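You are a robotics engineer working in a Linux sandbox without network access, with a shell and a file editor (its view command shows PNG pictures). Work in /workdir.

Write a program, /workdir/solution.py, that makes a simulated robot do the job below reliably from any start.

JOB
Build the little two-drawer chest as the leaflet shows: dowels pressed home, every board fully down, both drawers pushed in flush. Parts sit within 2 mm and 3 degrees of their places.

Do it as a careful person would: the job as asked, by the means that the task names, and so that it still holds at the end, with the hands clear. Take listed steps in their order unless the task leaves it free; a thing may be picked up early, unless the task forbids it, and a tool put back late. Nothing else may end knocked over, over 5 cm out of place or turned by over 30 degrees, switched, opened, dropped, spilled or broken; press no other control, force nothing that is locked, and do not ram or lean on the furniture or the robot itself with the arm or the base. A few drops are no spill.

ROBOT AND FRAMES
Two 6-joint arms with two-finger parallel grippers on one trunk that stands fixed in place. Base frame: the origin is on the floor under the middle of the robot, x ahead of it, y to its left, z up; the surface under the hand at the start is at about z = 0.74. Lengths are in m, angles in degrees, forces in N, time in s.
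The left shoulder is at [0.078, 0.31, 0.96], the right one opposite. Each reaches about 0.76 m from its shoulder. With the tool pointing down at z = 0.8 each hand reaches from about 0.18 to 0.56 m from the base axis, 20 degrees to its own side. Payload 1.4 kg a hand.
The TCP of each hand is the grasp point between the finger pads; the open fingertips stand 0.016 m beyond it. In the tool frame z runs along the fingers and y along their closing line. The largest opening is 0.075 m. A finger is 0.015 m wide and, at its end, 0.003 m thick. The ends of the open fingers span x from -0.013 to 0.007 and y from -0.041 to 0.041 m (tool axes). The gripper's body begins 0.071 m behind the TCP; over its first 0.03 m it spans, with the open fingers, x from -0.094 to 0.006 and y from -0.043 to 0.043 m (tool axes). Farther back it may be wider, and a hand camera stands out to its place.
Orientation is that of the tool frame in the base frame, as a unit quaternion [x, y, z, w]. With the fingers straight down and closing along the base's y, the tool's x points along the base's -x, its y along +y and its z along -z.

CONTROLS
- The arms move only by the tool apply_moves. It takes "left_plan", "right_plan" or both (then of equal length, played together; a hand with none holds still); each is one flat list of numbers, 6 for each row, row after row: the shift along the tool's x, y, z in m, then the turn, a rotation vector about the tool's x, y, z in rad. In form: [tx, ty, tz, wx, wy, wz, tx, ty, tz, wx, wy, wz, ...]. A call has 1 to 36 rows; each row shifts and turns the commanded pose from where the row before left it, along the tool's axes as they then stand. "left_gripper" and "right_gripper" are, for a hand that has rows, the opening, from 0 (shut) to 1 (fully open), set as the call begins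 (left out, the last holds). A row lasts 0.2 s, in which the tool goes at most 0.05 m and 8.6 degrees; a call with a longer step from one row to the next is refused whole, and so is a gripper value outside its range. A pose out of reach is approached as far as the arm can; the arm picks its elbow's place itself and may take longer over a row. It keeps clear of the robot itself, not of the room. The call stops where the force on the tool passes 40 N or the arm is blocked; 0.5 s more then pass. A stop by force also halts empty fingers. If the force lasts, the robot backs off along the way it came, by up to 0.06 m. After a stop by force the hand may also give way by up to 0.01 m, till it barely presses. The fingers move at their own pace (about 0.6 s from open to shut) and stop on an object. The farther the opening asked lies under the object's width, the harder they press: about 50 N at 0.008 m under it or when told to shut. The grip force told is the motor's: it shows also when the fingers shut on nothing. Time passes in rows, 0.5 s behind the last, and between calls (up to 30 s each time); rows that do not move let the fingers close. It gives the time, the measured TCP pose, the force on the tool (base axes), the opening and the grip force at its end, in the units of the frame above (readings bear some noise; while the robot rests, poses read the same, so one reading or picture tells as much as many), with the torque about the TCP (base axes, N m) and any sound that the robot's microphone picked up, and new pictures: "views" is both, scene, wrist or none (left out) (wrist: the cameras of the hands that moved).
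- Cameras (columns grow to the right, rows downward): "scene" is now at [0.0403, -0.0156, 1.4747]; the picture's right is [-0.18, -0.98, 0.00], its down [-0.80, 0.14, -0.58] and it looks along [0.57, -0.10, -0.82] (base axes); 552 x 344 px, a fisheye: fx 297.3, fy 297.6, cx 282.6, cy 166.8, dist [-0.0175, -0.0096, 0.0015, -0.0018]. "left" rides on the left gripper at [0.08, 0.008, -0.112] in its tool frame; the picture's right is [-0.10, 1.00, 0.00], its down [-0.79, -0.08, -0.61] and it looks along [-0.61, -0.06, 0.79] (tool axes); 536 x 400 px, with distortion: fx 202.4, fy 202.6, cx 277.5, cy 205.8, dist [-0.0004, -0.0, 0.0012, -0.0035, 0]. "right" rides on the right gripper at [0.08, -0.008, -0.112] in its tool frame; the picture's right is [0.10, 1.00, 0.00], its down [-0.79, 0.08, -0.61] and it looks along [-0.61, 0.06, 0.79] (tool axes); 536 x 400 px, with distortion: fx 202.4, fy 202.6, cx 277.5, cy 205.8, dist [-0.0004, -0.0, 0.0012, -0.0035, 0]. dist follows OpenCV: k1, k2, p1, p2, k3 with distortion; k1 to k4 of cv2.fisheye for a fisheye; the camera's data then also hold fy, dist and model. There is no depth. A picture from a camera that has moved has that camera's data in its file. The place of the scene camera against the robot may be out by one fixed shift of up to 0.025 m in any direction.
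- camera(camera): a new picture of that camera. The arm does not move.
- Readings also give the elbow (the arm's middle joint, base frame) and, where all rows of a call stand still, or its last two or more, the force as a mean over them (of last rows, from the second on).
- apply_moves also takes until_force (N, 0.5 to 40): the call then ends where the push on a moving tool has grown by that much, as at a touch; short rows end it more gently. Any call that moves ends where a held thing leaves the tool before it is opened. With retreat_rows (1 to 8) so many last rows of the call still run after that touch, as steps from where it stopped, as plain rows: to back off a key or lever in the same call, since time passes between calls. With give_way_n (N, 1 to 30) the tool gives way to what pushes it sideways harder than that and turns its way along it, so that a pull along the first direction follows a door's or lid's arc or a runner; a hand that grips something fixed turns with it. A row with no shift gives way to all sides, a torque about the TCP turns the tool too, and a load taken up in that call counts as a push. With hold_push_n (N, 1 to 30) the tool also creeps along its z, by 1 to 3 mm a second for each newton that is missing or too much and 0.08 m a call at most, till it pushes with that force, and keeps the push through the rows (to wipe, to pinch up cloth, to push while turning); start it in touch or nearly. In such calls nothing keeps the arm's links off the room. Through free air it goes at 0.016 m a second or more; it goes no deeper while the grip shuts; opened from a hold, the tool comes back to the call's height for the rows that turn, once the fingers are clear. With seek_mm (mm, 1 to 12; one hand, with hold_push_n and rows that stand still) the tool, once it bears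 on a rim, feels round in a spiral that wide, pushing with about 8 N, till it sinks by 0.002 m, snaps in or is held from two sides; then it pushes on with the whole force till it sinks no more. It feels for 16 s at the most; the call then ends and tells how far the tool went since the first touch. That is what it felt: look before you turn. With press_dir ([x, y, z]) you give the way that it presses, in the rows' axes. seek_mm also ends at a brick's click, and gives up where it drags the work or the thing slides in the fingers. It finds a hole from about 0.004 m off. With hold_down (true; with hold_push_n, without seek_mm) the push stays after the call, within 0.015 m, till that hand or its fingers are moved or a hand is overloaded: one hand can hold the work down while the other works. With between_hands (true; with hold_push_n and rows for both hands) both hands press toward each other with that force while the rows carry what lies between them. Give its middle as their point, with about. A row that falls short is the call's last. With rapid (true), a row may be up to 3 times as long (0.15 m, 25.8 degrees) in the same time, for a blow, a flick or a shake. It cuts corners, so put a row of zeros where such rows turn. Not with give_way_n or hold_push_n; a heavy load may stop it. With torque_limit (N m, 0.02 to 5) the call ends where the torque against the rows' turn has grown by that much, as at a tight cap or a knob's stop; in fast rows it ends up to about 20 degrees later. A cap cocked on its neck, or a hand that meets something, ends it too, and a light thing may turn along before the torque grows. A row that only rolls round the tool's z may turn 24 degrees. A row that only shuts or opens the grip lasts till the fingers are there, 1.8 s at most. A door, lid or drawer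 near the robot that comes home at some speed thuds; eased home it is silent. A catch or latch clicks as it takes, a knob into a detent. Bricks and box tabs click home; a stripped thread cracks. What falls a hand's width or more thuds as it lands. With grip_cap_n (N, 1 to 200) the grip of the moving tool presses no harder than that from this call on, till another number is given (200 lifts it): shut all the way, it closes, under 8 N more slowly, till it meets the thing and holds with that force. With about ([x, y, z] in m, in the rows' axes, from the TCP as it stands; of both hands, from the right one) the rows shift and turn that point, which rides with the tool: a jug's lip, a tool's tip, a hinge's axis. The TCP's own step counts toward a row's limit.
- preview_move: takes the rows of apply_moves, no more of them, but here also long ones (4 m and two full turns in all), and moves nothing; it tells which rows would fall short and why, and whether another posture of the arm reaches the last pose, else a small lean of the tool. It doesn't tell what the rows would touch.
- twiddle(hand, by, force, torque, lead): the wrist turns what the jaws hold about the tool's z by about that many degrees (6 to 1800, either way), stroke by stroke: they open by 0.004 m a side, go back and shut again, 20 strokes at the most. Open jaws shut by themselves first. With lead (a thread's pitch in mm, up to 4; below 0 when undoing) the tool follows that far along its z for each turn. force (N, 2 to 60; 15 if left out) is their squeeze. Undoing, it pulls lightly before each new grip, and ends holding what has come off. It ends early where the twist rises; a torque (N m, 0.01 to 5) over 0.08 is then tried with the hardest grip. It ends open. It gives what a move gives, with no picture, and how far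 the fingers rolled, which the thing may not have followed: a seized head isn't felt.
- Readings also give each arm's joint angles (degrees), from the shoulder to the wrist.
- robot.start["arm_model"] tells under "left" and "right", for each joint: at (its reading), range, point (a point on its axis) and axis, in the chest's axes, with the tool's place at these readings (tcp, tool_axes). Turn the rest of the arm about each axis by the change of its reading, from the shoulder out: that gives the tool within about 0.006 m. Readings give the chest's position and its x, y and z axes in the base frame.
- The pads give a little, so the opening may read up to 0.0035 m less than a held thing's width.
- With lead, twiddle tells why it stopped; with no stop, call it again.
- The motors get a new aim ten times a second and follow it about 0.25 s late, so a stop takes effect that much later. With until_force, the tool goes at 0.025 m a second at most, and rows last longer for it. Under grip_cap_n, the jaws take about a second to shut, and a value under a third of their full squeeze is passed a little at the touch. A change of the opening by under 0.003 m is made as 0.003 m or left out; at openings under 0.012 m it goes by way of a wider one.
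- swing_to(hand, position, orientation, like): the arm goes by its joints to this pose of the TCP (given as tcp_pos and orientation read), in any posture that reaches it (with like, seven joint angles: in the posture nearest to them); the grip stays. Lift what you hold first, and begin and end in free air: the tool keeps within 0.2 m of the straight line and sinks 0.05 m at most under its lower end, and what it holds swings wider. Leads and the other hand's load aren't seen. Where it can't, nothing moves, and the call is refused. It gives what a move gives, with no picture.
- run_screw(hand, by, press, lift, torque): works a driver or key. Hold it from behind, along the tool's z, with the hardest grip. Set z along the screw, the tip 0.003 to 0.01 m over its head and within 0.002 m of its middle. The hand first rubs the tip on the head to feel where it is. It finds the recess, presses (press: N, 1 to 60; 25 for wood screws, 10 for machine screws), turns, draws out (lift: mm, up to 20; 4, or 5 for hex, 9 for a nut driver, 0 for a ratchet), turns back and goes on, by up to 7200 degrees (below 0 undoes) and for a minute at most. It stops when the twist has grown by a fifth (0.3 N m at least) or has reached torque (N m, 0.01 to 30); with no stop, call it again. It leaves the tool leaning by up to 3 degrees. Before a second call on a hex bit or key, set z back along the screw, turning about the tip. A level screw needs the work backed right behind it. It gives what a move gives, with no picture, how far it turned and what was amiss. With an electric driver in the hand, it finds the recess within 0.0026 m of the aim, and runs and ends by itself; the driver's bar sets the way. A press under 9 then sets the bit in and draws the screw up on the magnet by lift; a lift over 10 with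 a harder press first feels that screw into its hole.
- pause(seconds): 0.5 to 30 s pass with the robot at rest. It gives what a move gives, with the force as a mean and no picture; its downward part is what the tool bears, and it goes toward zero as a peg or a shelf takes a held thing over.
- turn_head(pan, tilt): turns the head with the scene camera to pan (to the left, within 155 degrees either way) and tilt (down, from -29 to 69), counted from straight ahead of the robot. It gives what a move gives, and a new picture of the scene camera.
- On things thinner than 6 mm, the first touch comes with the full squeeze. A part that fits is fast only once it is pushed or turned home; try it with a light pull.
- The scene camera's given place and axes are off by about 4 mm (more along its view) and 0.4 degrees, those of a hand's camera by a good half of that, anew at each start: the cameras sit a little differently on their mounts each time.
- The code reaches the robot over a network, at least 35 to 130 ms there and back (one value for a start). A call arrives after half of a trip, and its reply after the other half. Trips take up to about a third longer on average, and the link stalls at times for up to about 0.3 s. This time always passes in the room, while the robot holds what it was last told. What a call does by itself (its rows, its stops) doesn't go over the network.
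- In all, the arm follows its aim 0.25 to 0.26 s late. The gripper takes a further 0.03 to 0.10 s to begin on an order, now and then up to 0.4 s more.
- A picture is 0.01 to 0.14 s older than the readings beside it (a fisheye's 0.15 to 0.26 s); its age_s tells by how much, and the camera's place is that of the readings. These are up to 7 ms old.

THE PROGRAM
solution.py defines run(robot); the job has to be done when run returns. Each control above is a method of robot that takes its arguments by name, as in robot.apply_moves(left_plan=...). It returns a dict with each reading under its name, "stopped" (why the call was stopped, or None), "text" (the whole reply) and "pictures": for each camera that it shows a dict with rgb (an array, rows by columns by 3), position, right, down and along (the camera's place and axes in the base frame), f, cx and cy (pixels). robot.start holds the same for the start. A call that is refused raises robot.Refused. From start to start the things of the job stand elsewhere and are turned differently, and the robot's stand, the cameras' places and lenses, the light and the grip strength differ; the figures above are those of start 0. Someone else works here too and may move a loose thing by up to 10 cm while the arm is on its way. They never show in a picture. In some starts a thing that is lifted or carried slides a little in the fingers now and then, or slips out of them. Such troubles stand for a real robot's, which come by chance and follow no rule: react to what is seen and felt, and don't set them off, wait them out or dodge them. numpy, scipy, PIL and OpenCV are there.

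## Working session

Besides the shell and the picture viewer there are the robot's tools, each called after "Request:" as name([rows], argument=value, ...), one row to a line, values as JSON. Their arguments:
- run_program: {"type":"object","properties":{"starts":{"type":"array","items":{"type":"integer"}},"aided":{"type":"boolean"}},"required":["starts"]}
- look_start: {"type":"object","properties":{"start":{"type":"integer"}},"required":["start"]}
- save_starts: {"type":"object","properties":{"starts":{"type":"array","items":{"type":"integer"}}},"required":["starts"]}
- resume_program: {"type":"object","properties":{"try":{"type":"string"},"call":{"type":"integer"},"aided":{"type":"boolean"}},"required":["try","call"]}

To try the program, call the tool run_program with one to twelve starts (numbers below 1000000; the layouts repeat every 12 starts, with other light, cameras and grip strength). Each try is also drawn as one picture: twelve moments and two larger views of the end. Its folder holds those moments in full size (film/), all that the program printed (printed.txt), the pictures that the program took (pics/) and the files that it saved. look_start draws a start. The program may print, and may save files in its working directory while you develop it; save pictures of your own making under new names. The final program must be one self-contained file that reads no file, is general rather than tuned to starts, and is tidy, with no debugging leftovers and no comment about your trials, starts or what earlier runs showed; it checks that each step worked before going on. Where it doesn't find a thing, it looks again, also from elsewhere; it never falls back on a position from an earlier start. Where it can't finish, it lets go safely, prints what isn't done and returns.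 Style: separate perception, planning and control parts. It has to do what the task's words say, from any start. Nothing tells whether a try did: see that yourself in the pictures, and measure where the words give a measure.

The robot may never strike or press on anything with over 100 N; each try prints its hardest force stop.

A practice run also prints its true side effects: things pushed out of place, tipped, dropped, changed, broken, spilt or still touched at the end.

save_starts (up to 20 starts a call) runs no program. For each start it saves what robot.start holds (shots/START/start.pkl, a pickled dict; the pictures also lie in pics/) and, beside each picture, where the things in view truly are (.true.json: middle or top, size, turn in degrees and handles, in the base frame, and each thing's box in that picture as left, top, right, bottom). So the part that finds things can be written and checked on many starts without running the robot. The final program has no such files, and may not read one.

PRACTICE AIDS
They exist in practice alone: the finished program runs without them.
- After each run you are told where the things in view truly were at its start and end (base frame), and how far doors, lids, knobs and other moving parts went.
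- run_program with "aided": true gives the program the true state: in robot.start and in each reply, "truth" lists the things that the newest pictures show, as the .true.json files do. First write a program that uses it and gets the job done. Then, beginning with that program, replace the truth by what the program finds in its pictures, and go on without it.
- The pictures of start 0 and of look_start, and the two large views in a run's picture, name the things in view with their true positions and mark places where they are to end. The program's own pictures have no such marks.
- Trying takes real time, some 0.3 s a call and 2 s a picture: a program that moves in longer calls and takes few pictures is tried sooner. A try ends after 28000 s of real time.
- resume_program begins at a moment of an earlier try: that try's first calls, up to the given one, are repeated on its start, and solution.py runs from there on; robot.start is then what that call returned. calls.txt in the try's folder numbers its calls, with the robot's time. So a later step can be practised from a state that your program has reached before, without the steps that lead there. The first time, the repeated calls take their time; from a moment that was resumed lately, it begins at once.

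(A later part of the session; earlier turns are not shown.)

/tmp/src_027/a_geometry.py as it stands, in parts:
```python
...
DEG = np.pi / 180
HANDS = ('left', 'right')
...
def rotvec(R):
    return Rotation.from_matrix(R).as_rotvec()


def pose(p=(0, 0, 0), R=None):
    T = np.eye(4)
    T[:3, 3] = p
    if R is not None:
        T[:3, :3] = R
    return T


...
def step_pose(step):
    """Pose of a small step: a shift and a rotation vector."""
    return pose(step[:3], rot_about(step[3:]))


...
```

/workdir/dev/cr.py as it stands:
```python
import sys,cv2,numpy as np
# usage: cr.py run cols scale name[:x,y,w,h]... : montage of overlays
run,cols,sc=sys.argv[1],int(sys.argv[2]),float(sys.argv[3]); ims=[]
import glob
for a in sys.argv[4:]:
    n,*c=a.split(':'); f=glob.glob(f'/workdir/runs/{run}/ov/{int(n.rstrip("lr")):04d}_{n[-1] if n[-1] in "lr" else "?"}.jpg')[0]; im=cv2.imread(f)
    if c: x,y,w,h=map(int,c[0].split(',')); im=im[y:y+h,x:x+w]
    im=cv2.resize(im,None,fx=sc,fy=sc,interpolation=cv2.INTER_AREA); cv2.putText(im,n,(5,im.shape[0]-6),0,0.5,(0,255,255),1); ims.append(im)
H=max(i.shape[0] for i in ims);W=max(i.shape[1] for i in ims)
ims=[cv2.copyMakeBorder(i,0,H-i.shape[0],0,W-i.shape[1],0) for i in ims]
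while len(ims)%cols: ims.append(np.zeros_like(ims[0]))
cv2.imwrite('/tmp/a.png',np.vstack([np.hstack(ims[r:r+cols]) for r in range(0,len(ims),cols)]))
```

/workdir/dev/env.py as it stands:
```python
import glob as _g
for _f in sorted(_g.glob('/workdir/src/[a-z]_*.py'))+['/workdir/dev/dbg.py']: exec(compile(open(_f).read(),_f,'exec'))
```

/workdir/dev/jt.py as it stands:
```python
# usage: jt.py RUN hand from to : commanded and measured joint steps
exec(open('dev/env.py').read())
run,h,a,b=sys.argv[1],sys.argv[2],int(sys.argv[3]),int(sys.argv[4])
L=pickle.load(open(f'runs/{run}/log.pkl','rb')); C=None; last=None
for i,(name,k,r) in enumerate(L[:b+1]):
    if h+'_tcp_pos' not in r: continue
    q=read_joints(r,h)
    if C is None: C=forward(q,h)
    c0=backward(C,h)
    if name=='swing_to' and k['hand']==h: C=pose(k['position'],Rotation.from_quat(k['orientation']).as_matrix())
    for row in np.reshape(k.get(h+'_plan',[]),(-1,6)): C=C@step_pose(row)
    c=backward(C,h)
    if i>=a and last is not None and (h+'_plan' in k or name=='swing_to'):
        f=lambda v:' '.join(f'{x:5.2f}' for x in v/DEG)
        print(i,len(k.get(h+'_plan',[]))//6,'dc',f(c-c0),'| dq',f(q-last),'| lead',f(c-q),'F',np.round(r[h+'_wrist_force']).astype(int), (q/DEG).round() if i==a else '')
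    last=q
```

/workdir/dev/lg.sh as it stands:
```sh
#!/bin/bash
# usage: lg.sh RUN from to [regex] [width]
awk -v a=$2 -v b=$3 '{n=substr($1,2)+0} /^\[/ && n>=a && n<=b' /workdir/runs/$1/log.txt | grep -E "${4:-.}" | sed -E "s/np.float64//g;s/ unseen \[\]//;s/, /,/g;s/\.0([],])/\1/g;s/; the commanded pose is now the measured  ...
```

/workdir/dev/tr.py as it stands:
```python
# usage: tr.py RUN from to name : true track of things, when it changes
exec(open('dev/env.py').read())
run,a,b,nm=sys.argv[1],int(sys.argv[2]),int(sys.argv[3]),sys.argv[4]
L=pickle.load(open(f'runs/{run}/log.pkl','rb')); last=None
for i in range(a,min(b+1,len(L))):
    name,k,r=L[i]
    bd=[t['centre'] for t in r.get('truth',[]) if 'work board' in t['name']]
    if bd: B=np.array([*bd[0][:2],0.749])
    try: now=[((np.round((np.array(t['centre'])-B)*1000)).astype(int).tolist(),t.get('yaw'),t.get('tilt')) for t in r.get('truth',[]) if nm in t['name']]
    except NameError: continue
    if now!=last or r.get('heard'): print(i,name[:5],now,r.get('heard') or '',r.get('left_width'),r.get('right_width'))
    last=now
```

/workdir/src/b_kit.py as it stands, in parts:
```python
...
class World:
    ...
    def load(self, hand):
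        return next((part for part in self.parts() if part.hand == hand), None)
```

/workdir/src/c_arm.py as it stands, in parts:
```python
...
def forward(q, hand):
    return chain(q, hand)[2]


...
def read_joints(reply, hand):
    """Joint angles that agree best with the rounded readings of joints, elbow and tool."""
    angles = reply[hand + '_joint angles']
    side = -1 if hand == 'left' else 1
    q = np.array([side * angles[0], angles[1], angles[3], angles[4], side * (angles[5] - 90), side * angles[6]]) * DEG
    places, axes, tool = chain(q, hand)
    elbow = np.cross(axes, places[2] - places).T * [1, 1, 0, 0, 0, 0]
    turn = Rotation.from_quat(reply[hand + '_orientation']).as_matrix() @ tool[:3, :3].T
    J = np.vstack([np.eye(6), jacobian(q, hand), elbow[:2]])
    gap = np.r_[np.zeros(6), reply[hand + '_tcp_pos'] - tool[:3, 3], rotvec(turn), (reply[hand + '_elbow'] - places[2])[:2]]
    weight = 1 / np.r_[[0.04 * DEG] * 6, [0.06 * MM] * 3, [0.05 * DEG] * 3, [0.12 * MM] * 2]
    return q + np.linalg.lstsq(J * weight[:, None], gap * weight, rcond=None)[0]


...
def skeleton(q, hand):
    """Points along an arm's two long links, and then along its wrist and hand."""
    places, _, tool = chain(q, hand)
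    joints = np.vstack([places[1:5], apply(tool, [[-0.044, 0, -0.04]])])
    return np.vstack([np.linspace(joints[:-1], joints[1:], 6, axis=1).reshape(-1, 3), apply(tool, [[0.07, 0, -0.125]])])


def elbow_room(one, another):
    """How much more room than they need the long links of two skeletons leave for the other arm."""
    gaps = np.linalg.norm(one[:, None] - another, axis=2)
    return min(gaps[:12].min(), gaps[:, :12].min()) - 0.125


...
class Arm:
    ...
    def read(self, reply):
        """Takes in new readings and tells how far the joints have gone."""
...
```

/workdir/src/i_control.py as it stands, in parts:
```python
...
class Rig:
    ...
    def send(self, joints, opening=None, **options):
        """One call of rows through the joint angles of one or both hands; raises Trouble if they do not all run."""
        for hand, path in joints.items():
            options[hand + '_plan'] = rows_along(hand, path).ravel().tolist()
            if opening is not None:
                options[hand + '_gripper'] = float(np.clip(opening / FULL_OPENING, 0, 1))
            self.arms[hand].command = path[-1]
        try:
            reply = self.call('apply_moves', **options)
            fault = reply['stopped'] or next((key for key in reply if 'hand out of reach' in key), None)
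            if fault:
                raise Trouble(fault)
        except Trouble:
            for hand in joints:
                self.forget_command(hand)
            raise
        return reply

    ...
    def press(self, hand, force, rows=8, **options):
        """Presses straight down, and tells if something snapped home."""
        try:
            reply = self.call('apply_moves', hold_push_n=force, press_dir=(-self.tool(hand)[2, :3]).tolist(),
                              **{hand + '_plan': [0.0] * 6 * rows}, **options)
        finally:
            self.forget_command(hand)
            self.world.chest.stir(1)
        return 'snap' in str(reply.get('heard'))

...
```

```bash
cd /workdir; dev/lg.sh 029_start94 499 534 . 200; python3 dev/tr.py 029_start94 499 535 "partition"; python3 dev/tr.py 029_start94 499 535 "plinth"; python3 dev/jt.py 029_start94 left 508 526 | cut -c1-200
```

```text
499 look r [(143,155)]
499 == join dowel ([29.9,-0.4,20.9],[0.1,0.1,-0.1]) ([116,1,21],56,1) ([85.8,1.8,0.3],[-0,-0.1,0]) ([86,1,8],0,0)
499 checkpoint set_dowels
499 == take partition ([0.2,184.8,0.3],[-0.1,-0.1,-0.2]) ([-7,185,42],0,0) left -0.9 [-11.5,0,70] [ 0.34  0.   -0.94]
502 look l [(373,399)]
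505 settle l [0.1,0.7,0.1]
506 look l [(355,377)]
507 settle l [0.3,-0.1,-0]
508 look l [(323,346)]
509 fingers l 0.0 14.3 tip [-6.3,185.3,54.9]
511 look l [(348,371)] ('held',(37,36),[13.4,0.7,70],[-0.34,-0.01,-0.94])
513 look l [(56,268)] unseen [('work board',(57,4)),('chest',(115,4)),('drawer',(49,10))] ('held',(37,35),[13.5,0.7,70.4],[-0.35,-0.01,-0.94])
513 vantage r partition 0.8 [-35.7,-140.6,111.8]
515   stray partition (83,55) [-0.7,-0.5,0.4] 0.7
515 look l [(114,211),(241,272)] ('held',(84,57),[17.4,4.6,64],[-0.33,0,-0.94])
515 TROUBLE the left hand does not reach
515 == recover
519   ! {'stopped': 'row 2 (left hand): the force on the tool passed its limit at 40 N (the readings are from after the stop)'}
519 TROUBLE row 2 (left hand): the force on the tool passed its limit at 40 N (the readings are from after the stop)
519 TROUBLE the left hand does not reach
519 == recover
524 TROUBLE the left hand does not reach
524 == recover
526 TROUBLE the left hand does not reach
526 == recover
528 TROUBLE the left hand does not reach
528 == recover
530 TROUBLE the left hand does not reach
530 == recover
532 TROUBLE the left hand does not reach
532 Traceback (most recent call last):
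499 apply [([-7, 185, 42], -90.0, 0)]  0.0205 0.0205
510 apply [([-8, 186, 70], -90.0, 0)]  0.0143 0.0205
512 apply [([62, 20, 65], -90.0, 6)]  0.0143 0.0205
513 apply [([62, 20, 71], -90.0, 6)]  0.0143 0.0205
514 apply [([74, 10, 94], -90.0, 1)]  0.0143 0.0205
518 apply [([74, 10, 93], -90.0, 1)]  0.0143 0.0205
519 apply [([62, 21, 69], -90.0, 3)]  0.0146 0.0205
520 apply [([61, 22, 59], -90.0, 3)]  0.0146 0.0205
524 apply [([49, 23, 96], -90.0, 3)]  0.0146 0.0205
526 apply [([48, 24, 90], -90.0, 4)]  0.0146 0.0205
528 apply [([50, 22, 93], -90.0, 3)]  0.0146 0.0205
530 apply [([50, 21, 90], -90.0, 3)]  0.0146 0.0205
531 apply [([49, 22, 88], -90.0, 3)]  0.0146 0.0205
532 apply [([48, 23, 87], -90.0, 4)]  0.0146 0.0205
499 apply [([86, 1, 8], -90.0, 0)]  0.0205 0.0205
508 1 dc  0.00  0.00  0.00  0.00  0.00  0.00 | dq  0.00  0.01  0.01 -0.01  0.00 -0.00 | lead -0.12 -0.39  0.90 -1.24 -0.52  0.79 F [-1  0  2] [-28.  20. 118.  18.  -9. -30.]
509 1 dc  0.00  0.00  0.00  0.00  0.00  0.00 | dq  0.14 -0.16  0.33 -0.30  0.06  0.06 | lead -0.26 -0.23  0.56 -0.93 -0.58  0.73 F [ 3 -1  5] 
510 6 dc  0.20 -4.10 -3.15  7.18 -0.10  0.00 | dq  0.20 -3.36 -3.10  6.61 -0.02  0.03 | lead -0.27 -0.97  0.51 -0.35 -0.66  0.70 F [ 1  0 -3] 
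511 1 dc  0.00  0.00  0.00  0.00  0.00  0.00 | dq -0.01 -0.00 -0.03  0.05  0.00 -0.00 | lead -0.26 -0.97  0.54 -0.41 -0.66  0.70 F [ 0  0 -3] 
512 15 dc -13.32 46.63 -83.85 40.80 -2.75 -13.79 | dq -12.98 46.05 -85.50 40.10 -2.54 -12.73 | lead -0.60 -0.39  2.19  0.29 -0.88 -0.36 F [-4  2  6] 
513 1 dc  0.00  0.00  0.00  0.00  0.00  0.00 | dq -0.02  0.66  0.41  1.05 -0.34 -0.03 | lead -0.58 -1.06  1.78 -0.76 -0.54 -0.33 F [-5  4 -1] 
515 1 dc  0.00  0.00  0.00  0.00  0.00  0.00 | dq  0.00  0.03 -0.06  0.03  0.00  0.00 | lead -0.56 -1.39  2.65 -1.22 -0.48 -0.30 F [-2  3 -2] 
519 2 dc  0.58  1.44 -2.67  1.21  0.52  0.29 | dq -0.01  3.15  0.79  2.53 -0.01 -0.03 | lead  0.01 -3.15 -0.79 -2.53  0.01  0.03 F [ 3 -3 -1] 
522 0 dc -0.00  2.34  2.98  0.94  0.06  0.03 | dq -0.04 -0.02  0.06 -0.03  0.00 -0.02 | lead  0.04  0.02 -0.06  0.03 -0.00  0.02 F [ 4 -5  3] 
523 2 dc -0.04 -0.02  0.06 -0.03  0.00 -0.02 | dq -0.02  0.00  0.00  0.00 -0.05 -0.01 | lead  0.02 -0.00 -0.00 -0.00  0.05  0.01 F [ 4 -4  2] 
524 8 dc -1.17 -3.48 -1.28  5.09 -0.68 -1.50 | dq -1.11 -2.90 -2.89  5.67 -0.18 -1.02 | lead -0.05 -0.58  1.61 -0.59 -0.45 -0.47 F [-5  4 -1] 
526 2 dc  0.05  0.63 -1.67  0.59  0.46  0.47 | dq  0.03  0.51 -0.11  0.04  0.11  0.02 | lead -0.03 -0.51  0.11 -0.04 -0.11 -0.02 F [ 5 -5 -1] 
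```

```bash
cd /workdir; python3 - <<'E'
exec(open('dev/env.py').read())
L=pickle.load(open('runs/029_start94/log.pkl','rb'))
for i in range(497,521):
    n,k,r=L[i]; print(i,n[:5],[x[:5] for x in k if 'plan' in x], np.round(read_joints(r,'left')/DEG), np.round(read_joints(r,'right')/DEG), r['left_tcp_pos'],r['right_tcp_pos'],round(elbow_room(skeleton(read_joints(r,'left'),'left'),skeleton(read_joints(r,'right'),'right'))*1000))
print([t for t in L[512][2]['truth'] if 'board' in t['name']])
E
python3 dev/cr.py 029_start94 2 0.75 511l 513l 515l 515r; python3 dev/jt.py 029_start91 right 820 834 | cut -c1-175
```

```text
497 apply ['right'] [ 46.   6. 100.  61.   6.  25.] [28. 50. 80. 20. -1.  9.] [0.2797, 0.5301, 0.9697] [0.5229, -0.0427, 0.786] 413
498 apply ['right'] [ 46.   6. 100.  61.   6.  25.] [28. 47. 78. 26. -1.  9.] [0.2797, 0.5301, 0.9697] [0.5222, -0.0428, 0.82] 408
499 apply ['right'] [ 46.   6. 100.  61.   6.  25.] [28. 47. 78. 26. -1.  9.] [0.2797, 0.5301, 0.9697] [0.5222, -0.0428, 0.8202] 408
500 apply ['right'] [ 46.   6. 100.  61.   6.  25.] [-46.   6. 100.  60.  -6. -25.] [0.2797, 0.5301, 0.9697] [0.2797, -0.5303, 0.9696] 503
501 apply ['left_'] [-28.  15. 111.  30.  -8. -30.] [-46.   6. 100.  61.  -6. -25.] [0.3996, 0.1234, 0.8793] [0.2796, -0.5297, 0.9699] 362
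502 apply ['left_'] [-28.  15. 111.  30.  -8. -30.] [-46.   6. 100.  61.  -6. -25.] [0.3998, 0.1233, 0.8792] [0.2796, -0.5297, 0.9699] 362
503 apply ['left_'] [-28.  17. 115.  24.  -9. -30.] [-46.   6. 100.  61.  -6. -25.] [0.3975, 0.1221, 0.8548] [0.2797, -0.5297, 0.97] 359
504 apply ['left_'] [-28.  17. 115.  24.  -9. -30.] [-46.   6. 100.  61.  -6. -25.] [0.399, 0.124, 0.8563] [0.2797, -0.5297, 0.9701] 361
505 apply ['left_'] [-28.  16. 115.  24.  -9. -30.] [-46.   6. 100.  61.  -6. -25.] [0.3994, 0.1241, 0.8596] [0.2797, -0.5297, 0.9701] 362
506 apply ['left_'] [-28.  16. 115.  24.  -9. -30.] [-46.   6. 100.  61.  -6. -25.] [0.3994, 0.1241, 0.8597] [0.2797, -0.5298, 0.9701] 361
507 apply ['left_'] [-28.  20. 118.  18.  -9. -30.] [-46.   6. 100.  61.  -6. -25.] [0.3993, 0.1224, 0.8308] [0.2797, -0.5298, 0.9702] 362
508 apply ['left_'] [-28.  20. 118.  18.  -9. -30.] [-46.   6. 100.  61.  -6. -25.] [0.3993, 0.1224, 0.8307] [0.2797, -0.5298, 0.9702] 362
509 apply ['left_'] [-28.  20. 118.  18.  -9. -30.] [-46.   6. 100.  61.  -6. -25.] [0.3991, 0.1234, 0.8305] [0.2797, -0.5298, 0.9702] 363
510 apply ['left_'] [-28.  16. 115.  24.  -9. -30.] [-46.   6. 100.  61.  -6. -25.] [0.3992, 0.125, 0.8595] [0.2797, -0.5298, 0.9703] 362
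511 apply ['left_'] [-28.  16. 115.  24.  -9. -30.] [-46.   6. 100.  61.  -6. -25.] [0.3991, 0.125, 0.8596] [0.2798, -0.5298, 0.9703] 362
512 apply ['left_'] [-41.  62.  30.  64. -12. -43.] [-46.   6. 100.  61.  -6. -25.] [0.4923, -0.0693, 0.8982] [0.2797, -0.5298, 0.9704] 268
513 apply ['left_'] [-41.  63.  30.  65. -12. -43.] [-46.   6. 100.  61.  -6. -25.] [0.4879, -0.0645, 0.8885] [0.2798, -0.5298, 0.9704] 268
514 apply ['right'] [-41.  63.  29.  66. -12. -43.] [ 11.  31. 112.  -4. -29.  18.] [0.4884, -0.0648, 0.8895] [0.4943, -0.125, 0.8344] 58
515 apply ['left_', 'right'] [-41.  63.  29.  66. -12. -43.] [ 11.  32. 112.  -5. -29.  18.] [0.4884, -0.0648, 0.8895] [0.4946, -0.1248, 0.8342] 57
516 apply ['right'] [-41.  63.  29.  66. -12. -43.] [-47.   6.  99.  61.  -7. -26.] [0.4885, -0.0648, 0.8892] [0.2801, -0.5307, 0.9706] 268
517 apply ['right'] [-41.  63.  29.  66. -12. -43.] [-47.   6.  99.  61.  -7. -26.] [0.4885, -0.0648, 0.8892] [0.2803, -0.5309, 0.9711] 268
518 apply ['right'] [-41.  63.  29.  66. -12. -43.] [-44.  12.  89.  66.  -7. -23.] [0.4885, -0.0648, 0.8891] [0.3097, -0.5384, 0.9877] 267
519 apply ['left_'] [-41.  67.  30.  68. -12. -43.] [-44.  12.  89.  66.  -7. -23.] [0.4746, -0.0529, 0.8536] [0.3096, -0.5383, 0.9879] 266
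520 apply ['right'] [-41.  66.  32.  67. -12. -43.] [-44.  12.  88.  66.  -7. -23.] [0.4747, -0.0531, 0.8514] [0.3087, -0.5388, 0.988] 266
[{'name': 'hardboard back', 'centre': [0.412, 0.274, 0.786], 'size': [0.249, 0.003, 0.074], 'yaw': 0.0, 'tilt': 0, 'foot_top_z': [0.749, 0.823]}, {'name': 'blue work board', 'centre': [0.413, -0.048, 0.757], 'size': [0.7, 0.36, 0.034], 'yaw': -90.0, 'tilt': 0, 'foot_top_z': [0.74, 0.774]}]
820 3 dc -0.00  0.00  0.22 -1.03  0.45 -0.00 | dq -0.03  0.02 -0.07  0.09  0.05  0.01 | lead  1.14 -0.70  5.38 -4.11  1.78 -0.81 F [-10  -3  10] [ 62.  41.  76.  51. -10. -35.
821 1 dc  0.00  0.00  0.00  0.00  0.00  0.00 | dq -0.01  0.03 -0.06  0.05  0.00 -0.01 | lead  1.15 -0.73  5.44 -4.16  1.77 -0.80 F [-10  -3   9] 
822 7 dc -1.12  1.96 -2.40  2.02  0.09 -1.00 | dq -0.83  1.63 -2.43  2.34 -1.33 -0.38 | lead  0.85 -0.41  5.46 -4.48  3.19 -1.42 F [-15  -3  11] 
823 6 dc -0.29 -0.69  0.26 -1.43  1.52 -0.62 | dq -0.18 -0.33  0.30  0.11  0.10 -0.54 | lead  0.74 -0.77  5.42 -6.02  4.62 -1.50 F [-15  -5   8] 
824 5 dc -0.74  0.77 -5.42  6.02 -4.62  1.50 | dq -0.92  0.53 -4.84  5.57 -2.31  0.38 | lead  0.92 -0.53  4.84 -5.57  2.31 -0.38 F [-11  -4   8] 
825 10 dc  3.80 -3.59 10.01 -9.74  4.16  3.27 | dq  3.06 -3.41  9.70 -10.86  6.62  2.09 | lead  1.66 -0.71  5.15 -4.44 -0.16  0.80 F [-3  2  8] 
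829 5 dc -1.62  0.67 -5.09  4.12  0.15 -0.40 | dq -1.15  0.51 -4.91  5.59 -2.41  0.26 | lead  1.15 -0.51  4.91 -5.59  2.41 -0.26 F [-10  -5   6] 
830 10 dc -1.27 -1.25 -11.12 13.29 -0.00  0.00 | dq -1.72 -0.00 -12.68 10.37  1.11 -0.12 | lead  1.60 -1.76  6.46 -2.68  1.30 -0.14 F [-4 -2  5] 
831 9 dc  1.00 -0.06 -8.94  9.42 -2.91 -1.16 | dq  0.87  1.53 -10.72 11.37 -1.68 -1.03 | lead  1.73 -3.35  8.24 -4.64  0.06 -0.27 F [4 6 1] 
832 1 dc  0.00  0.00  0.00  0.00  0.00  0.00 | dq  0.00 -0.03  0.06 -0.09 -0.01 -0.06 | lead  1.73 -3.32  8.18 -4.55  0.07 -0.22 F [4 6 0] 
833 14 dc  0.09  0.98 16.13 -16.86  0.31  0.23 | dq  0.18 -0.62 17.85 -16.76 -0.50  0.12 | lead  1.63 -1.73  6.45 -4.65  0.88 -0.11 F [-2 -1  0] 
834 1 dc  0.00  0.00  0.00  0.00  0.00  0.00 | dq  0.00  0.00 -0.01 -0.01 -0.00  0.00 | lead  1.63 -1.74  6.46 -4.64  0.88 -0.11 F [-2 -2  0] 
```

View /tmp/a.png

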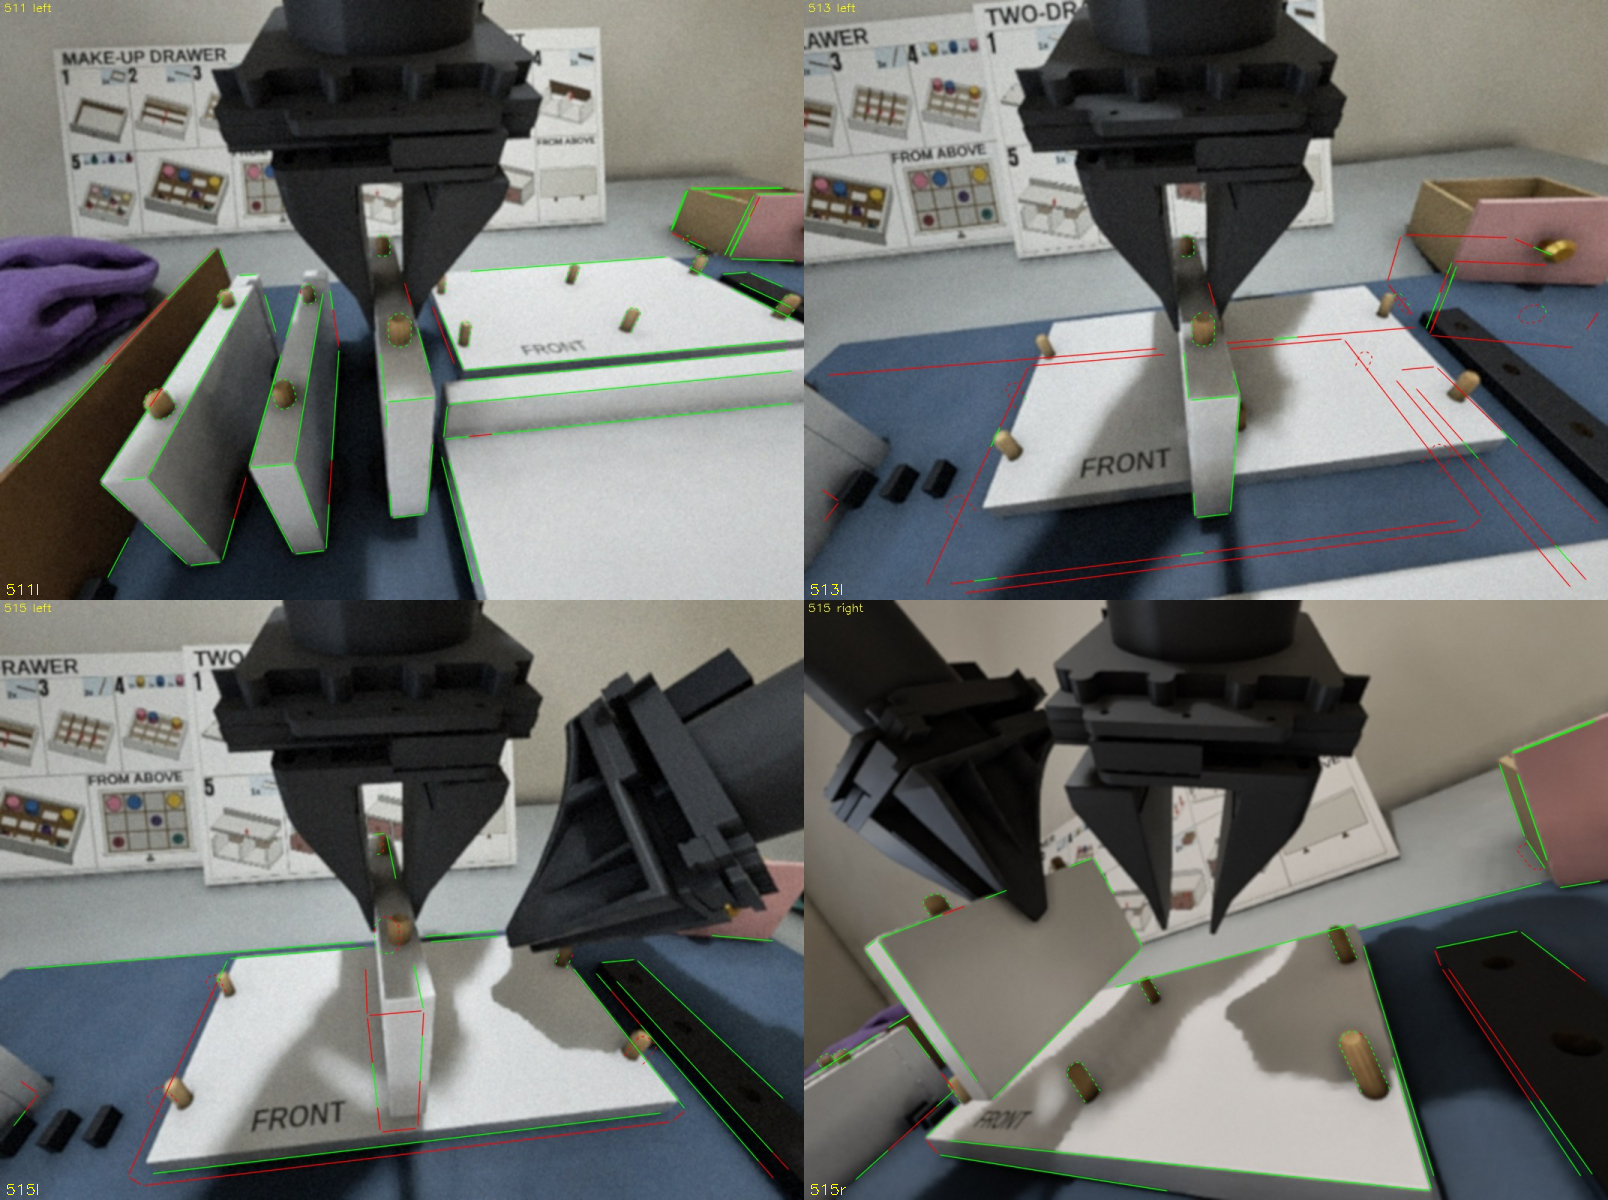

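```bash
cd /workdir; python3 dev/jt.py 029_start91 right 793 820 | cut -c1-175; cat > /tmp/t.py <<'E'
exec(open('dev/env.py').read())
import glob
rows=[]
for f in sorted(glob.glob('runs/02[4-9]_*/log.pkl')):
    L=pickle.load(open(f,'rb'))
    for i in range(2,len(L)-1):
        n,k,r=L[i]; n2,k2,r2=L[i+1]
        for h in HANDS:
            if h+'_plan' in k2 and h+'_tcp_pos' in r and not np.any(k2[h+'_plan']) and 'hold_push_n' not in k2 and h+'_gripper' not in k2 and not r.get('stopped'):
                rows.append((r[h+'_joint angles'][3],np.linalg.norm(np.subtract(r[h+'_tcp_pos'],r2[h+'_tcp_pos']))*1000,f,i))
a=np.array([r[:2] for r in rows])
for lo,hi in ((0,30),(30,33),(33,36),(36,40),(40,45),(45,50),(50,60),(60,80),(80,170)):
    m=(a[:,0]>=lo)&(a[:,0]<hi)
    if m.any(): print(lo,hi,m.sum(),np.percentile(a[m,1],[50,90,99,100]).round(1))
print([(r[0],round(r[1],1),r[2][5:16],r[3]) for r in rows if r[1]>3])
E
python3 /tmp/t.py
```

```text
793 1 dc  0.00  0.00  0.00  0.00  0.00  0.00 | dq -0.06 -0.02  0.09 -0.11 -0.01 -0.13 | lead  0.98 -1.34  4.69 -2.65  1.30 -0.88 F [2 1 5] [29. 45. 77. 43. -1. -8.]
794 6 dc  0.05 -2.76 -3.46  6.35  0.08 -0.00 | dq  0.23 -1.66 -3.99  5.92  0.02  0.00 | lead  0.80 -2.44  5.22 -2.22  1.37 -0.88 F [ 2  0 -4] 
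795 1 dc  0.00  0.00  0.00  0.00  0.00  0.00 | dq  0.03 -0.03 -0.03  0.06  0.06 -0.00 | lead  0.77 -2.41  5.26 -2.28  1.31 -0.88 F [ 0  1 -4] 
796 20 dc 33.11 -2.82 -19.50 23.77 -9.67 -25.38 | dq 32.01 -2.70 -20.59 25.07 -8.75 -26.25 | lead  1.87 -2.53  6.35 -3.58  0.39 -0.01 F [3 7 0] 
797 1 dc  0.00  0.00  0.00  0.00  0.00  0.00 | dq  0.01 -0.00  0.00 -0.07  0.01  0.00 | lead  1.86 -2.52  6.34 -3.51  0.38 -0.01 F [3 5 0] 
798 14 dc -0.03  1.49 15.96 -16.93  0.49  0.68 | dq  0.51 -0.41 16.83 -14.59  0.76  0.81 | lead  1.32 -0.63  5.48 -5.84  0.11 -0.13 F [-9 -7 12] 
799 1 dc  0.00  0.00  0.00  0.00  0.00  0.00 | dq -0.00  0.03 -0.05  0.01  0.00 -0.00 | lead  1.33 -0.66  5.53 -5.86  0.11 -0.13 F [-8 -3 11] 
801 1 dc  0.00  0.00  0.00  0.00  0.00  0.00 | dq -0.01 -0.00 -0.00 -0.04 -0.02  0.06 | lead  1.32 -0.73  5.62 -5.61 -0.11 -0.38 F [-7 -2 10] 
802 8 dc  0.46  1.68  6.84 -8.47 -0.90 -1.68 | dq  0.46  1.27  6.80 -8.52  0.72 -0.49 | lead  1.32 -0.32  5.66 -5.56 -1.72 -1.56 F [-8 -4 14] 
803 5 dc -0.00 -0.71  0.05  0.00 -1.33 -1.19 | dq -0.00 -0.29  0.31 -0.32 -0.19 -0.20 | lead  1.32 -0.74  5.40 -5.24 -2.86 -2.55 F [-6 -3 10] 
804 4 dc  0.00 -0.09 -0.26  0.86 -1.14 -0.98 | dq -0.11 -0.00 -0.52  0.82 -0.64 -0.86 | lead  1.43 -0.82  5.66 -5.20 -3.36 -2.67 F [-8 -6  9] 
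805 3 dc  0.06 -0.09  0.27 -0.97 -0.50  0.00 | dq -0.03 -0.31  0.60 -0.51 -0.19 -0.12 | lead  1.52 -0.61  5.32 -5.66 -3.67 -2.54 F [-4  0 11] 
806 3 dc  0.09  0.78 -0.34  0.00 -0.31 -0.00 | dq  0.07  0.53 -0.44  0.22 -0.02 -0.03 | lead  1.53 -0.36  5.43 -5.88 -3.97 -2.51 F [-9 -6 13] 
807 3 dc  0.06 -0.69  0.23 -0.09 -0.29  0.00 | dq -0.01 -0.56  0.72 -0.80 -0.56 -0.31 | lead  1.61 -0.49  4.93 -5.17 -3.70 -2.20 F [-7 -6 10] 
808 4 dc  0.08  0.69 -0.62  1.04  1.09  0.88 | dq  0.15  0.49 -0.72  0.48 -0.32 -0.41 | lead  1.54 -0.29  5.03 -4.60 -2.29 -0.90 F [-8 -7 14] 
809 1 dc  0.00  0.00  0.00  0.00  0.00  0.00 | dq  0.00  0.01 -0.00 -0.02 -0.00  0.00 | lead  1.54 -0.30  5.04 -4.58 -2.29 -0.91 F [-8 -6 12] 
810 4 dc -0.14 -0.47 -0.16  0.39  0.72  0.84 | dq -0.02  0.04 -0.30  0.29  0.02  0.08 | lead  1.43 -0.81  5.18 -4.49 -1.58 -0.15 F [-4 -1  9] 
811 3 dc -0.05 -0.07  0.22  0.10  0.70  0.75 | dq  0.04 -0.12  0.26 -0.28  0.12  0.17 | lead  1.33 -0.76  5.14 -4.11 -1.00  0.44 F [-4  0 10] 
812 3 dc -0.09 -0.00 -0.22  0.38  0.58  0.59 | dq -0.14 -0.07 -0.07  0.10 -0.11  0.36 | lead  1.38 -0.69  4.99 -3.83 -0.31  0.66 F [-5  2  9] 
813 3 dc -0.04 -0.00  0.00  0.28  0.69  0.00 | dq  0.03  0.02 -0.34  0.35  0.08  0.44 | lead  1.31 -0.70  5.33 -3.90  0.30  0.22 F [-9 -5  9] 
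814 4 dc -0.07  0.00  0.37 -1.03  0.61 -0.00 | dq -0.05 -0.02  0.19 -0.20  0.22  0.10 | lead  1.28 -0.69  5.51 -4.74  0.68  0.13 F [-7  1 12] 
815 3 dc  0.00 -0.00  0.18  0.00  0.38 -0.78 | dq  0.03 -0.04  0.16 -0.19  0.12  0.01 | lead  1.25 -0.64  5.53 -4.55  0.95 -0.66 F [-10  -6  10] 
816 4 dc -0.06  0.52 -0.00  0.90  0.26 -0.45 | dq -0.03  0.04  0.46 -0.52  0.17 -0.11 | lead  1.23 -0.17  5.07 -3.13  1.04 -1.00 F [-11  -3  13] 
817 1 dc  0.00  0.00  0.00  0.00  0.00  0.00 | dq  0.05 -0.01  0.07 -0.01  0.13 -0.08 | lead  1.17 -0.15  5.01 -3.12  0.90 -0.92 F [-9  0 13] 
818 3 dc -0.24 -0.00 -0.51  0.91 -0.89 -0.47 | dq -0.18  0.11 -0.50  0.67 -0.66 -0.29 | lead  1.12 -0.27  4.99 -2.88  0.67 -1.10 F [-10  -3  10] 
819 4 dc -0.05 -0.51 -0.00  0.24  0.80  0.00 | dq -0.05 -0.10 -0.10  0.34  0.09 -0.30 | lead  1.11 -0.68  5.09 -2.98  1.37 -0.80 F [-8  0  9] 
820 3 dc -0.00  0.00  0.22 -1.03  0.45 -0.00 | dq -0.03  0.02 -0.07  0.09  0.05  0.01 | lead  1.14 -0.70  5.38 -4.11  1.78 -0.81 F [-10  -3  10] 
0 30 29 [ 0.2  1.3  8.9 11.7]
30 33 38 [0.4 1.8 3.3 3.6]
33 36 44 [0.1 1.7 3.1 3.8]
36 40 117 [0.2 0.7 1.9 2.5]
40 45 231 [0.2 0.9 3.4 7.1]
45 50 243 [0.1 0.6 1.9 2.3]
50 60 598 [0.1 0.6 1.9 3.2]
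60 80 1354 [0.1 0.5 1.4 2.9]
80 170 3740 [0.1 0.5 1.2 3.3]
[(41.0, np.float64(5.7), '027_start76', 14), (40.8, np.float64(3.7), '029_start84', 571), (35.3, np.float64(3.8), '029_start86', 523), (148.5, np.float64(3.0), '029_start88', 930), (32.9, np.float64(3.6), '029_start89', 331), (55.1, np.float64(3.2), '029_start93', 914), (29.8, np.float64(11.7), '029_start94', 512), (42.7, np.float64(7.1), '029_start95', 127), (142.0, np.float64(3.3), '029_start95', 596), (150.7, np.float64(3.0), '029_start95', 596)]
```

```bash
cd /workdir; python3 dev/jt.py 029_start91 right 600 793 | awk '{l=$0; split(l,a,"lead"); split(a[2],b," "); printf "%s:%s/%s ", $1,b[3],b[4]}' | fold -w 220; echo; grep -n "!" runs/029_start91/log.txt | grep -v SANK | cut -c1-200 | head
```

```text
601:6.14/-3.59 605:6.14/-3.57 606:-0.56/0.62 615:4.93/-2.89 616:4.78/-2.66 617:4.25/-2.36 618:3.91/-1.47 619:3.64/-2.46 620:3.76/-2.35 621:3.77/-2.35 622:3.89/-2.64 623:3.82/-2.58 624:4.07/2.44 625:4.19/4.12 626:3.79/4.8
3 627:2.92/-4.07 629:3.52/-3.64 631:3.47/-1.12 633:3.48/-1.16 644:0.48/0.26 647:3.73/-2.24 648:3.74/-2.13 655:3.67/-2.11 666:3.60/-2.01 671:3.57/-1.95 675:3.57/-1.92 676:0.04/0.53 691:3.19/-2.19 692:3.20/-2.05 698:3.13/-
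2.01 702:3.13/-2.01 710:3.11/-1.94 714:3.08/-1.88 717:3.09/-1.86 721:3.09/-1.86 723:5.55/-1.94 724:5.59/-2.01 725:0.10/0.53 741:3.30/-1.49 742:3.31/-1.37 745:3.35/-1.38 758:3.34/-1.32 759:-0.02/0.33 784:5.25/-2.90 785:5.
25/-2.90 786:4.49/-2.16 787:5.11/-1.86 788:4.81/-2.01 789:5.01/-2.79 790:5.01/-2.79 791:4.77/-2.79 792:4.78/-2.77 793:4.69/-2.65 
78:[120 246s]   ! {'stopped': 'stopped in row 8 (right hand): it sank and bears again, or is held from two sides; the commanded pose is now the measured one', 'the right tool went since the first touc
127:[205 414s]   ! {'stopped': 'stopped in row 8 (left hand): it sank and bears again, or is held from two sides; the commanded pose is now the measured one', 'the left tool went since the first touch
172:[272 553s]   ! {'the left tool went since the first touch': [-0.0005, -0.0009, -0.005]}
176:[276 559s]   ! {'heard': 'snap'}
252:[388 763s]   ! {'stopped': 'stopped in row 8 (left hand): it sank and bears again, or is held from two sides; the commanded pose is now the measured one', 'the left tool went since the first touch
286:[444 870s]   ! {'stopped': 'stopped in row 8 (left hand): it sank and bears again, or is held from two sides; the commanded pose is now the measured one', 'the left tool went since the first touch
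331:[512 994s]   ! {'stopped': 'stopped in row 8 (left hand): it sank and bears again, or is held from two sides; the commanded pose is now the measured one', 'the left tool went since the first touch
588:[854 1664s]   ! {'right hand out of reach, approached as far as the arm can': 'row 2 (row 2: the arm would meet the other arm; short by 0.009 m and 1.0 degrees)'}
598:[873 1700s]   ! {'stopped': 'stopped in row 3 (right hand): the force on the tool passed its limit at 42 N (the readings are from after the stop); the commanded pose is now the measured one', 'sto
606:[892 1731s]   ! {'stopped': 'stopped in row 3 (right hand): the force on the tool passed its limit at 40 N (the readings are from after the stop); the commanded pose is now the measured one', 'sto
```

```bash
cd /workdir; cat > dev/drift.py <<'E'
# usage: drift.py RUN hand from to every: offset of the measured tool from the reckoned command (base axes)
exec(open('dev/env.py').read())
run,h,a,b,ev=sys.argv[1],sys.argv[2],int(sys.argv[3]),int(sys.argv[4]),int(sys.argv[5])
L=pickle.load(open(f'runs/{run}/log.pkl','rb')); C=None; n=0
for i,(name,k,r) in enumerate(L[:b+1]):
    if h+'_tcp_pos' not in r: continue
    q=read_joints(r,h); T=forward(q,h)
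    if C is None: C=T
    sw=name=='swing_to' and k['hand']==h
    if sw: C=pose(k['position'],Rotation.from_quat(k['orientation']).as_matrix())
    for row in np.reshape(k.get(h+'_plan',[]),(-1,6)): C=C@step_pose(row)
    if i>=a and (h+'_plan' in k or sw):
        n+=1
        if sw or n%ev==0 or r.get('stopped') or 'hold_push_n' in k: print(i,name[:5],len(k.get(h+'_plan',[]))//6,'at',np.round(T[:3,3]*1000).astype(int),'off',np.round((T-C)[:3,3]*1000,1),np.round(rotvec(T[:3,:3]@C[:3,:3].T)/DEG,1),'PUSH' if 'hold_push_n' in k else '',str(r.get('stopped') or '')[:30])
E
python3 dev/drift.py 029_start91 right 0 800 12
```

```text
24 apply 26 at [ 279 -531  969] off [-0.5 -2.4 -1.5] [-0.2  0.3 -0.5]  
42 apply 1 at [485  -3 786] off [ 1.2 -0.8 -2.3] [-0.3 -0.3  0.1]  
57 apply 10 at [448  35 807] off [-1.2 -1.5  3.2] [-0.5 -0.  -1. ]  
100 apply 3 at [403  47 888] off [ 0.3 -1.  -2.3] [-0.   0.4 -0. ]  
115 apply 1 at [418  57 880] off [-0.6  0.9 -1. ] [-0.1 -0.4  0.5]  
120 apply 8 at [455  47 790] off [ -1.5  -1.  -11.3] [0.5 0.4 0.5] PUSH stopped in row 8 (right hand):
121 swing 0 at [455  47 791] off [0.1 0.1 0.9] [0.1 0.  0. ]  
155 apply 29 at [286  93 851] off [-2.9 -0.9  2.2] [-0.2  0.5  0.5]  
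167 apply 6 at [287  95 810] off [ 1.1 -1.   1.9] [-0.3 -0.3 -0. ]  
189 apply 1 at [ 509 -177  925] off [ 1.2 -0.1 -5.5] [-0.3  0.2 -0.6]  
243 apply 1 at [285  80 820] off [ 6.6 -1.4 -2.6] [-0.5  0.3 -0.3]  
262 apply 8 at [ 493 -170  926] off [ 7.2 -2.6  3.1] [-0.2 -1.4 -1. ]  
309 apply 5 at [320 -38 768] off [ 6.5 -0.1  3. ] [-0.3 -0.2 -0.8]  
321 apply 28 at [ 282 -529  968] off [ 2.8 -1.1 -2.2] [-0.3 -0.1 -1. ]  
359 apply 6 at [284 110 810] off [ 7.4 -1.9  3.3] [-0.5 -0.5 -0.3]  
381 apply 1 at [ 425 -101  895] off [ 7.5 -1.2 -0.3] [ 0.  -0.6 -1.2]  
405 apply 4 at [270  91 819] off [11.9  1.7  4.6] [ 0.5 -0.2 -0.6]  
425 apply 1 at [ 396 -119  883] off [9.4 2.1 3.2] [ 0.8 -0.8 -0.3]  
477 apply 1 at [284  84 822] off [12.5  3.   4.5] [ 0.1  0.3 -1. ]  
491 apply 1 at [485 -99 896] off [13.2 -2.1  4.7] [ 0.4 -0.7 -1.6]  
560 apply 22 at [442 -63 909] off [11.4  1.4  6.3] [ 0.9  0.7 -0.5]  
615 apply 26 at [360   4 830] off [13.3  6.9 11.3] [ 1.4  0.4 -0.7]  
627 apply 6 at [305  -2 772] off [-0.1 -2.4  1.5] [-0.7  3.2 -0.4]  
692 apply 1 at [341 105 889] off [16.3  1.3 13.5] [ 1.  -0.3 -0.7]  
758 apply 1 at [344  65 914] off [13.5  4.3  9.1] [ 1.1  0.1 -0.6]  
794 apply 6 at [467 -74 851] off [12.7  5.2  4.4] [ 1.6  0.3 -1.3]  
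```

```bash
cd /workdir; python3 dev/drift.py 029_start91 right 186 244 1; python3 dev/drift.py 029_start87 right 440 550 8
```

```text
187 apply 1 at [ 504 -150  898] off [-1.7 -1.5 -2.4] [-0.4  0.5  0.2]  
188 apply 8 at [ 509 -177  925] off [ 1.2 -0.1 -5.6] [-0.4  0.2 -0.6]  
189 apply 1 at [ 509 -177  925] off [ 1.2 -0.1 -5.5] [-0.3  0.2 -0.6]  
190 apply 20 at [ 280 -529  969] off [ 2.4  0.7 -1.4] [ 0.3 -0.4 -0.5]  
233 apply 28 at [292  80 850] off [5.7 0.1 1.5] [ 0.2  0.2 -0.1]  
234 apply 1 at [292  80 850] off [5.7 0.1 1.5] [ 0.2  0.2 -0.1]  
235 apply 7 at [285  79 818] off [6.7 1.3 3.2] [ 0.2 -0.1 -0.2]  
236 apply 4 at [285  78 816] off [ 7.9 -1.7 -2.1] [-0.7 -0.3 -0.2]  
237 apply 4 at [285  78 821] off [ 8.8  0.1 -2.6] [-0.2 -0.8 -0.2]  
238 apply 3 at [286  80 821] off [10.3  1.1  0.9] [ 0.1 -1.3 -0.2]  
239 apply 1 at [286  80 822] off [10.3  1.1  1. ] [ 0.1 -1.3 -0.2]  
240 apply 2 at [285  81 821] off [11.1  1.6  1.5] [ 0.4 -1.3 -0.3]  
241 apply 3 at [284  79 820] off [9.  2.5 1.4] [ 0.6 -0.5 -0.2]  
242 apply 4 at [285  80 820] off [ 6.6 -1.4 -2.6] [-0.5  0.3 -0.3]  
243 apply 1 at [285  80 820] off [ 6.6 -1.4 -2.6] [-0.5  0.3 -0.3]  
244 apply 6 at [284  79 809] off [ 6.2 -1.   2.8] [-0.  -0.1 -0.2]  
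452 apply 7 at [ 557 -140  842] off [10.5 -1.7  2.7] [ 1.4 -0.1 -1.6]  
460 apply 20 at [610 -82 815] off [11.4 -3.3  5.3] [ 0.6 -0.2 -0.9]  
478 apply 3 at [ 445 -153  815] off [13.9  0.9  4.7] [ 0.6 -1.1 -0.8]  
488 apply 15 at [ 525 -115  811] off [14.3  0.6  6.1] [ 0.6 -1.6 -1.8]  
499 apply 8 at [ 308 -540  984] off [ 2.1  0.8 -1. ] [ 0.2 -1.2 -0.9]  
508 apply 1 at [ 492 -138  834] off [13.6  1.2  2. ] [ 0.8 -0.5 -1.1]  
520 apply 1 at [587 -70 820] off [12.5 -2.4  8.3] [ 0.3 -0.5 -1.9]  
533 apply 9 at [ 478 -243  870] off [6.7 1.9 2.6] [ 1.  -0.4 -1.2]  
541 apply 1 at [ 471 -243  819] off [8.7 3.2 4.2] [ 1.2 -0.4 -1.6]  
549 apply 14 at [244 253 831] off [36.2 24.2 22.4] [ 5.  -6.4 -1.1]  
```

```bash
cd /workdir; cat > /tmp/t.py <<'E'
exec(open('dev/env.py').read())
import glob
res={}
for f in sorted(glob.glob('runs/029_*/log.pkl'))[:8]:
    L=pickle.load(open(f,'rb'))
    for h in HANDS:
        Ts=[forward(read_joints(r,h),h) if h+'_tcp_pos' in r else None for _,_,r in L]
        M=[]
        for name,k,r in L:
            S=np.eye(4)
            for row in np.reshape(k.get(h+'_plan',[]),(-1,6)): S=S@step_pose(row)
            M.append(S)
        for hyp in ('none','stop','push','swing','stop+push','stop+swing','all'):
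            C=None
            for i,(name,k,r) in enumerate(L):
                T=Ts[i]
                if T is None: continue
                if C is None: C=T
                mine=h+'_plan' in k or k.get('hand')==h
                if name=='swing_to' and mine: C=pose(k['position'],Rotation.from_quat(k['orientation']).as_matrix())
                C=C@M[i]
                if mine and (r.get('stopped') or 'hold_push_n' in k): C=T
                if not mine:
                    if ((r.get('stopped') and ('stop' in hyp or hyp=='all')) or ('hold_push_n' in k and ('push' in hyp or hyp=='all')) or (name=='swing_to' and ('swing' in hyp or hyp=='all'))): C=T
                if mine and len(k.get(h+'_plan',[]))>6*14: res.setdefault(hyp,[]).append(np.linalg.norm((T-C)[:3,3])*1000)
for k,v in res.items(): print(k,len(v),np.percentile(v,[50,75,90,97,99]).round(1))
E
python3 /tmp/t.py
```

```text
none 817 [ 3.2  5.1 11.1 15.6 19.4]
stop 817 [2.6 3.4 4.4 5.3 6.3]
push 817 [ 2.8  3.8  5.3  8.2 10.4]
swing 817 [ 2.8  3.8  5.3  7.8 10. ]
stop+push 817 [ 2.8  3.8  5.2  7.9 10.1]
stop+swing 817 [ 2.8  3.8  5.3  7.8 10. ]
all 817 [ 2.8  3.8  5.3  7.8 10. ]
```

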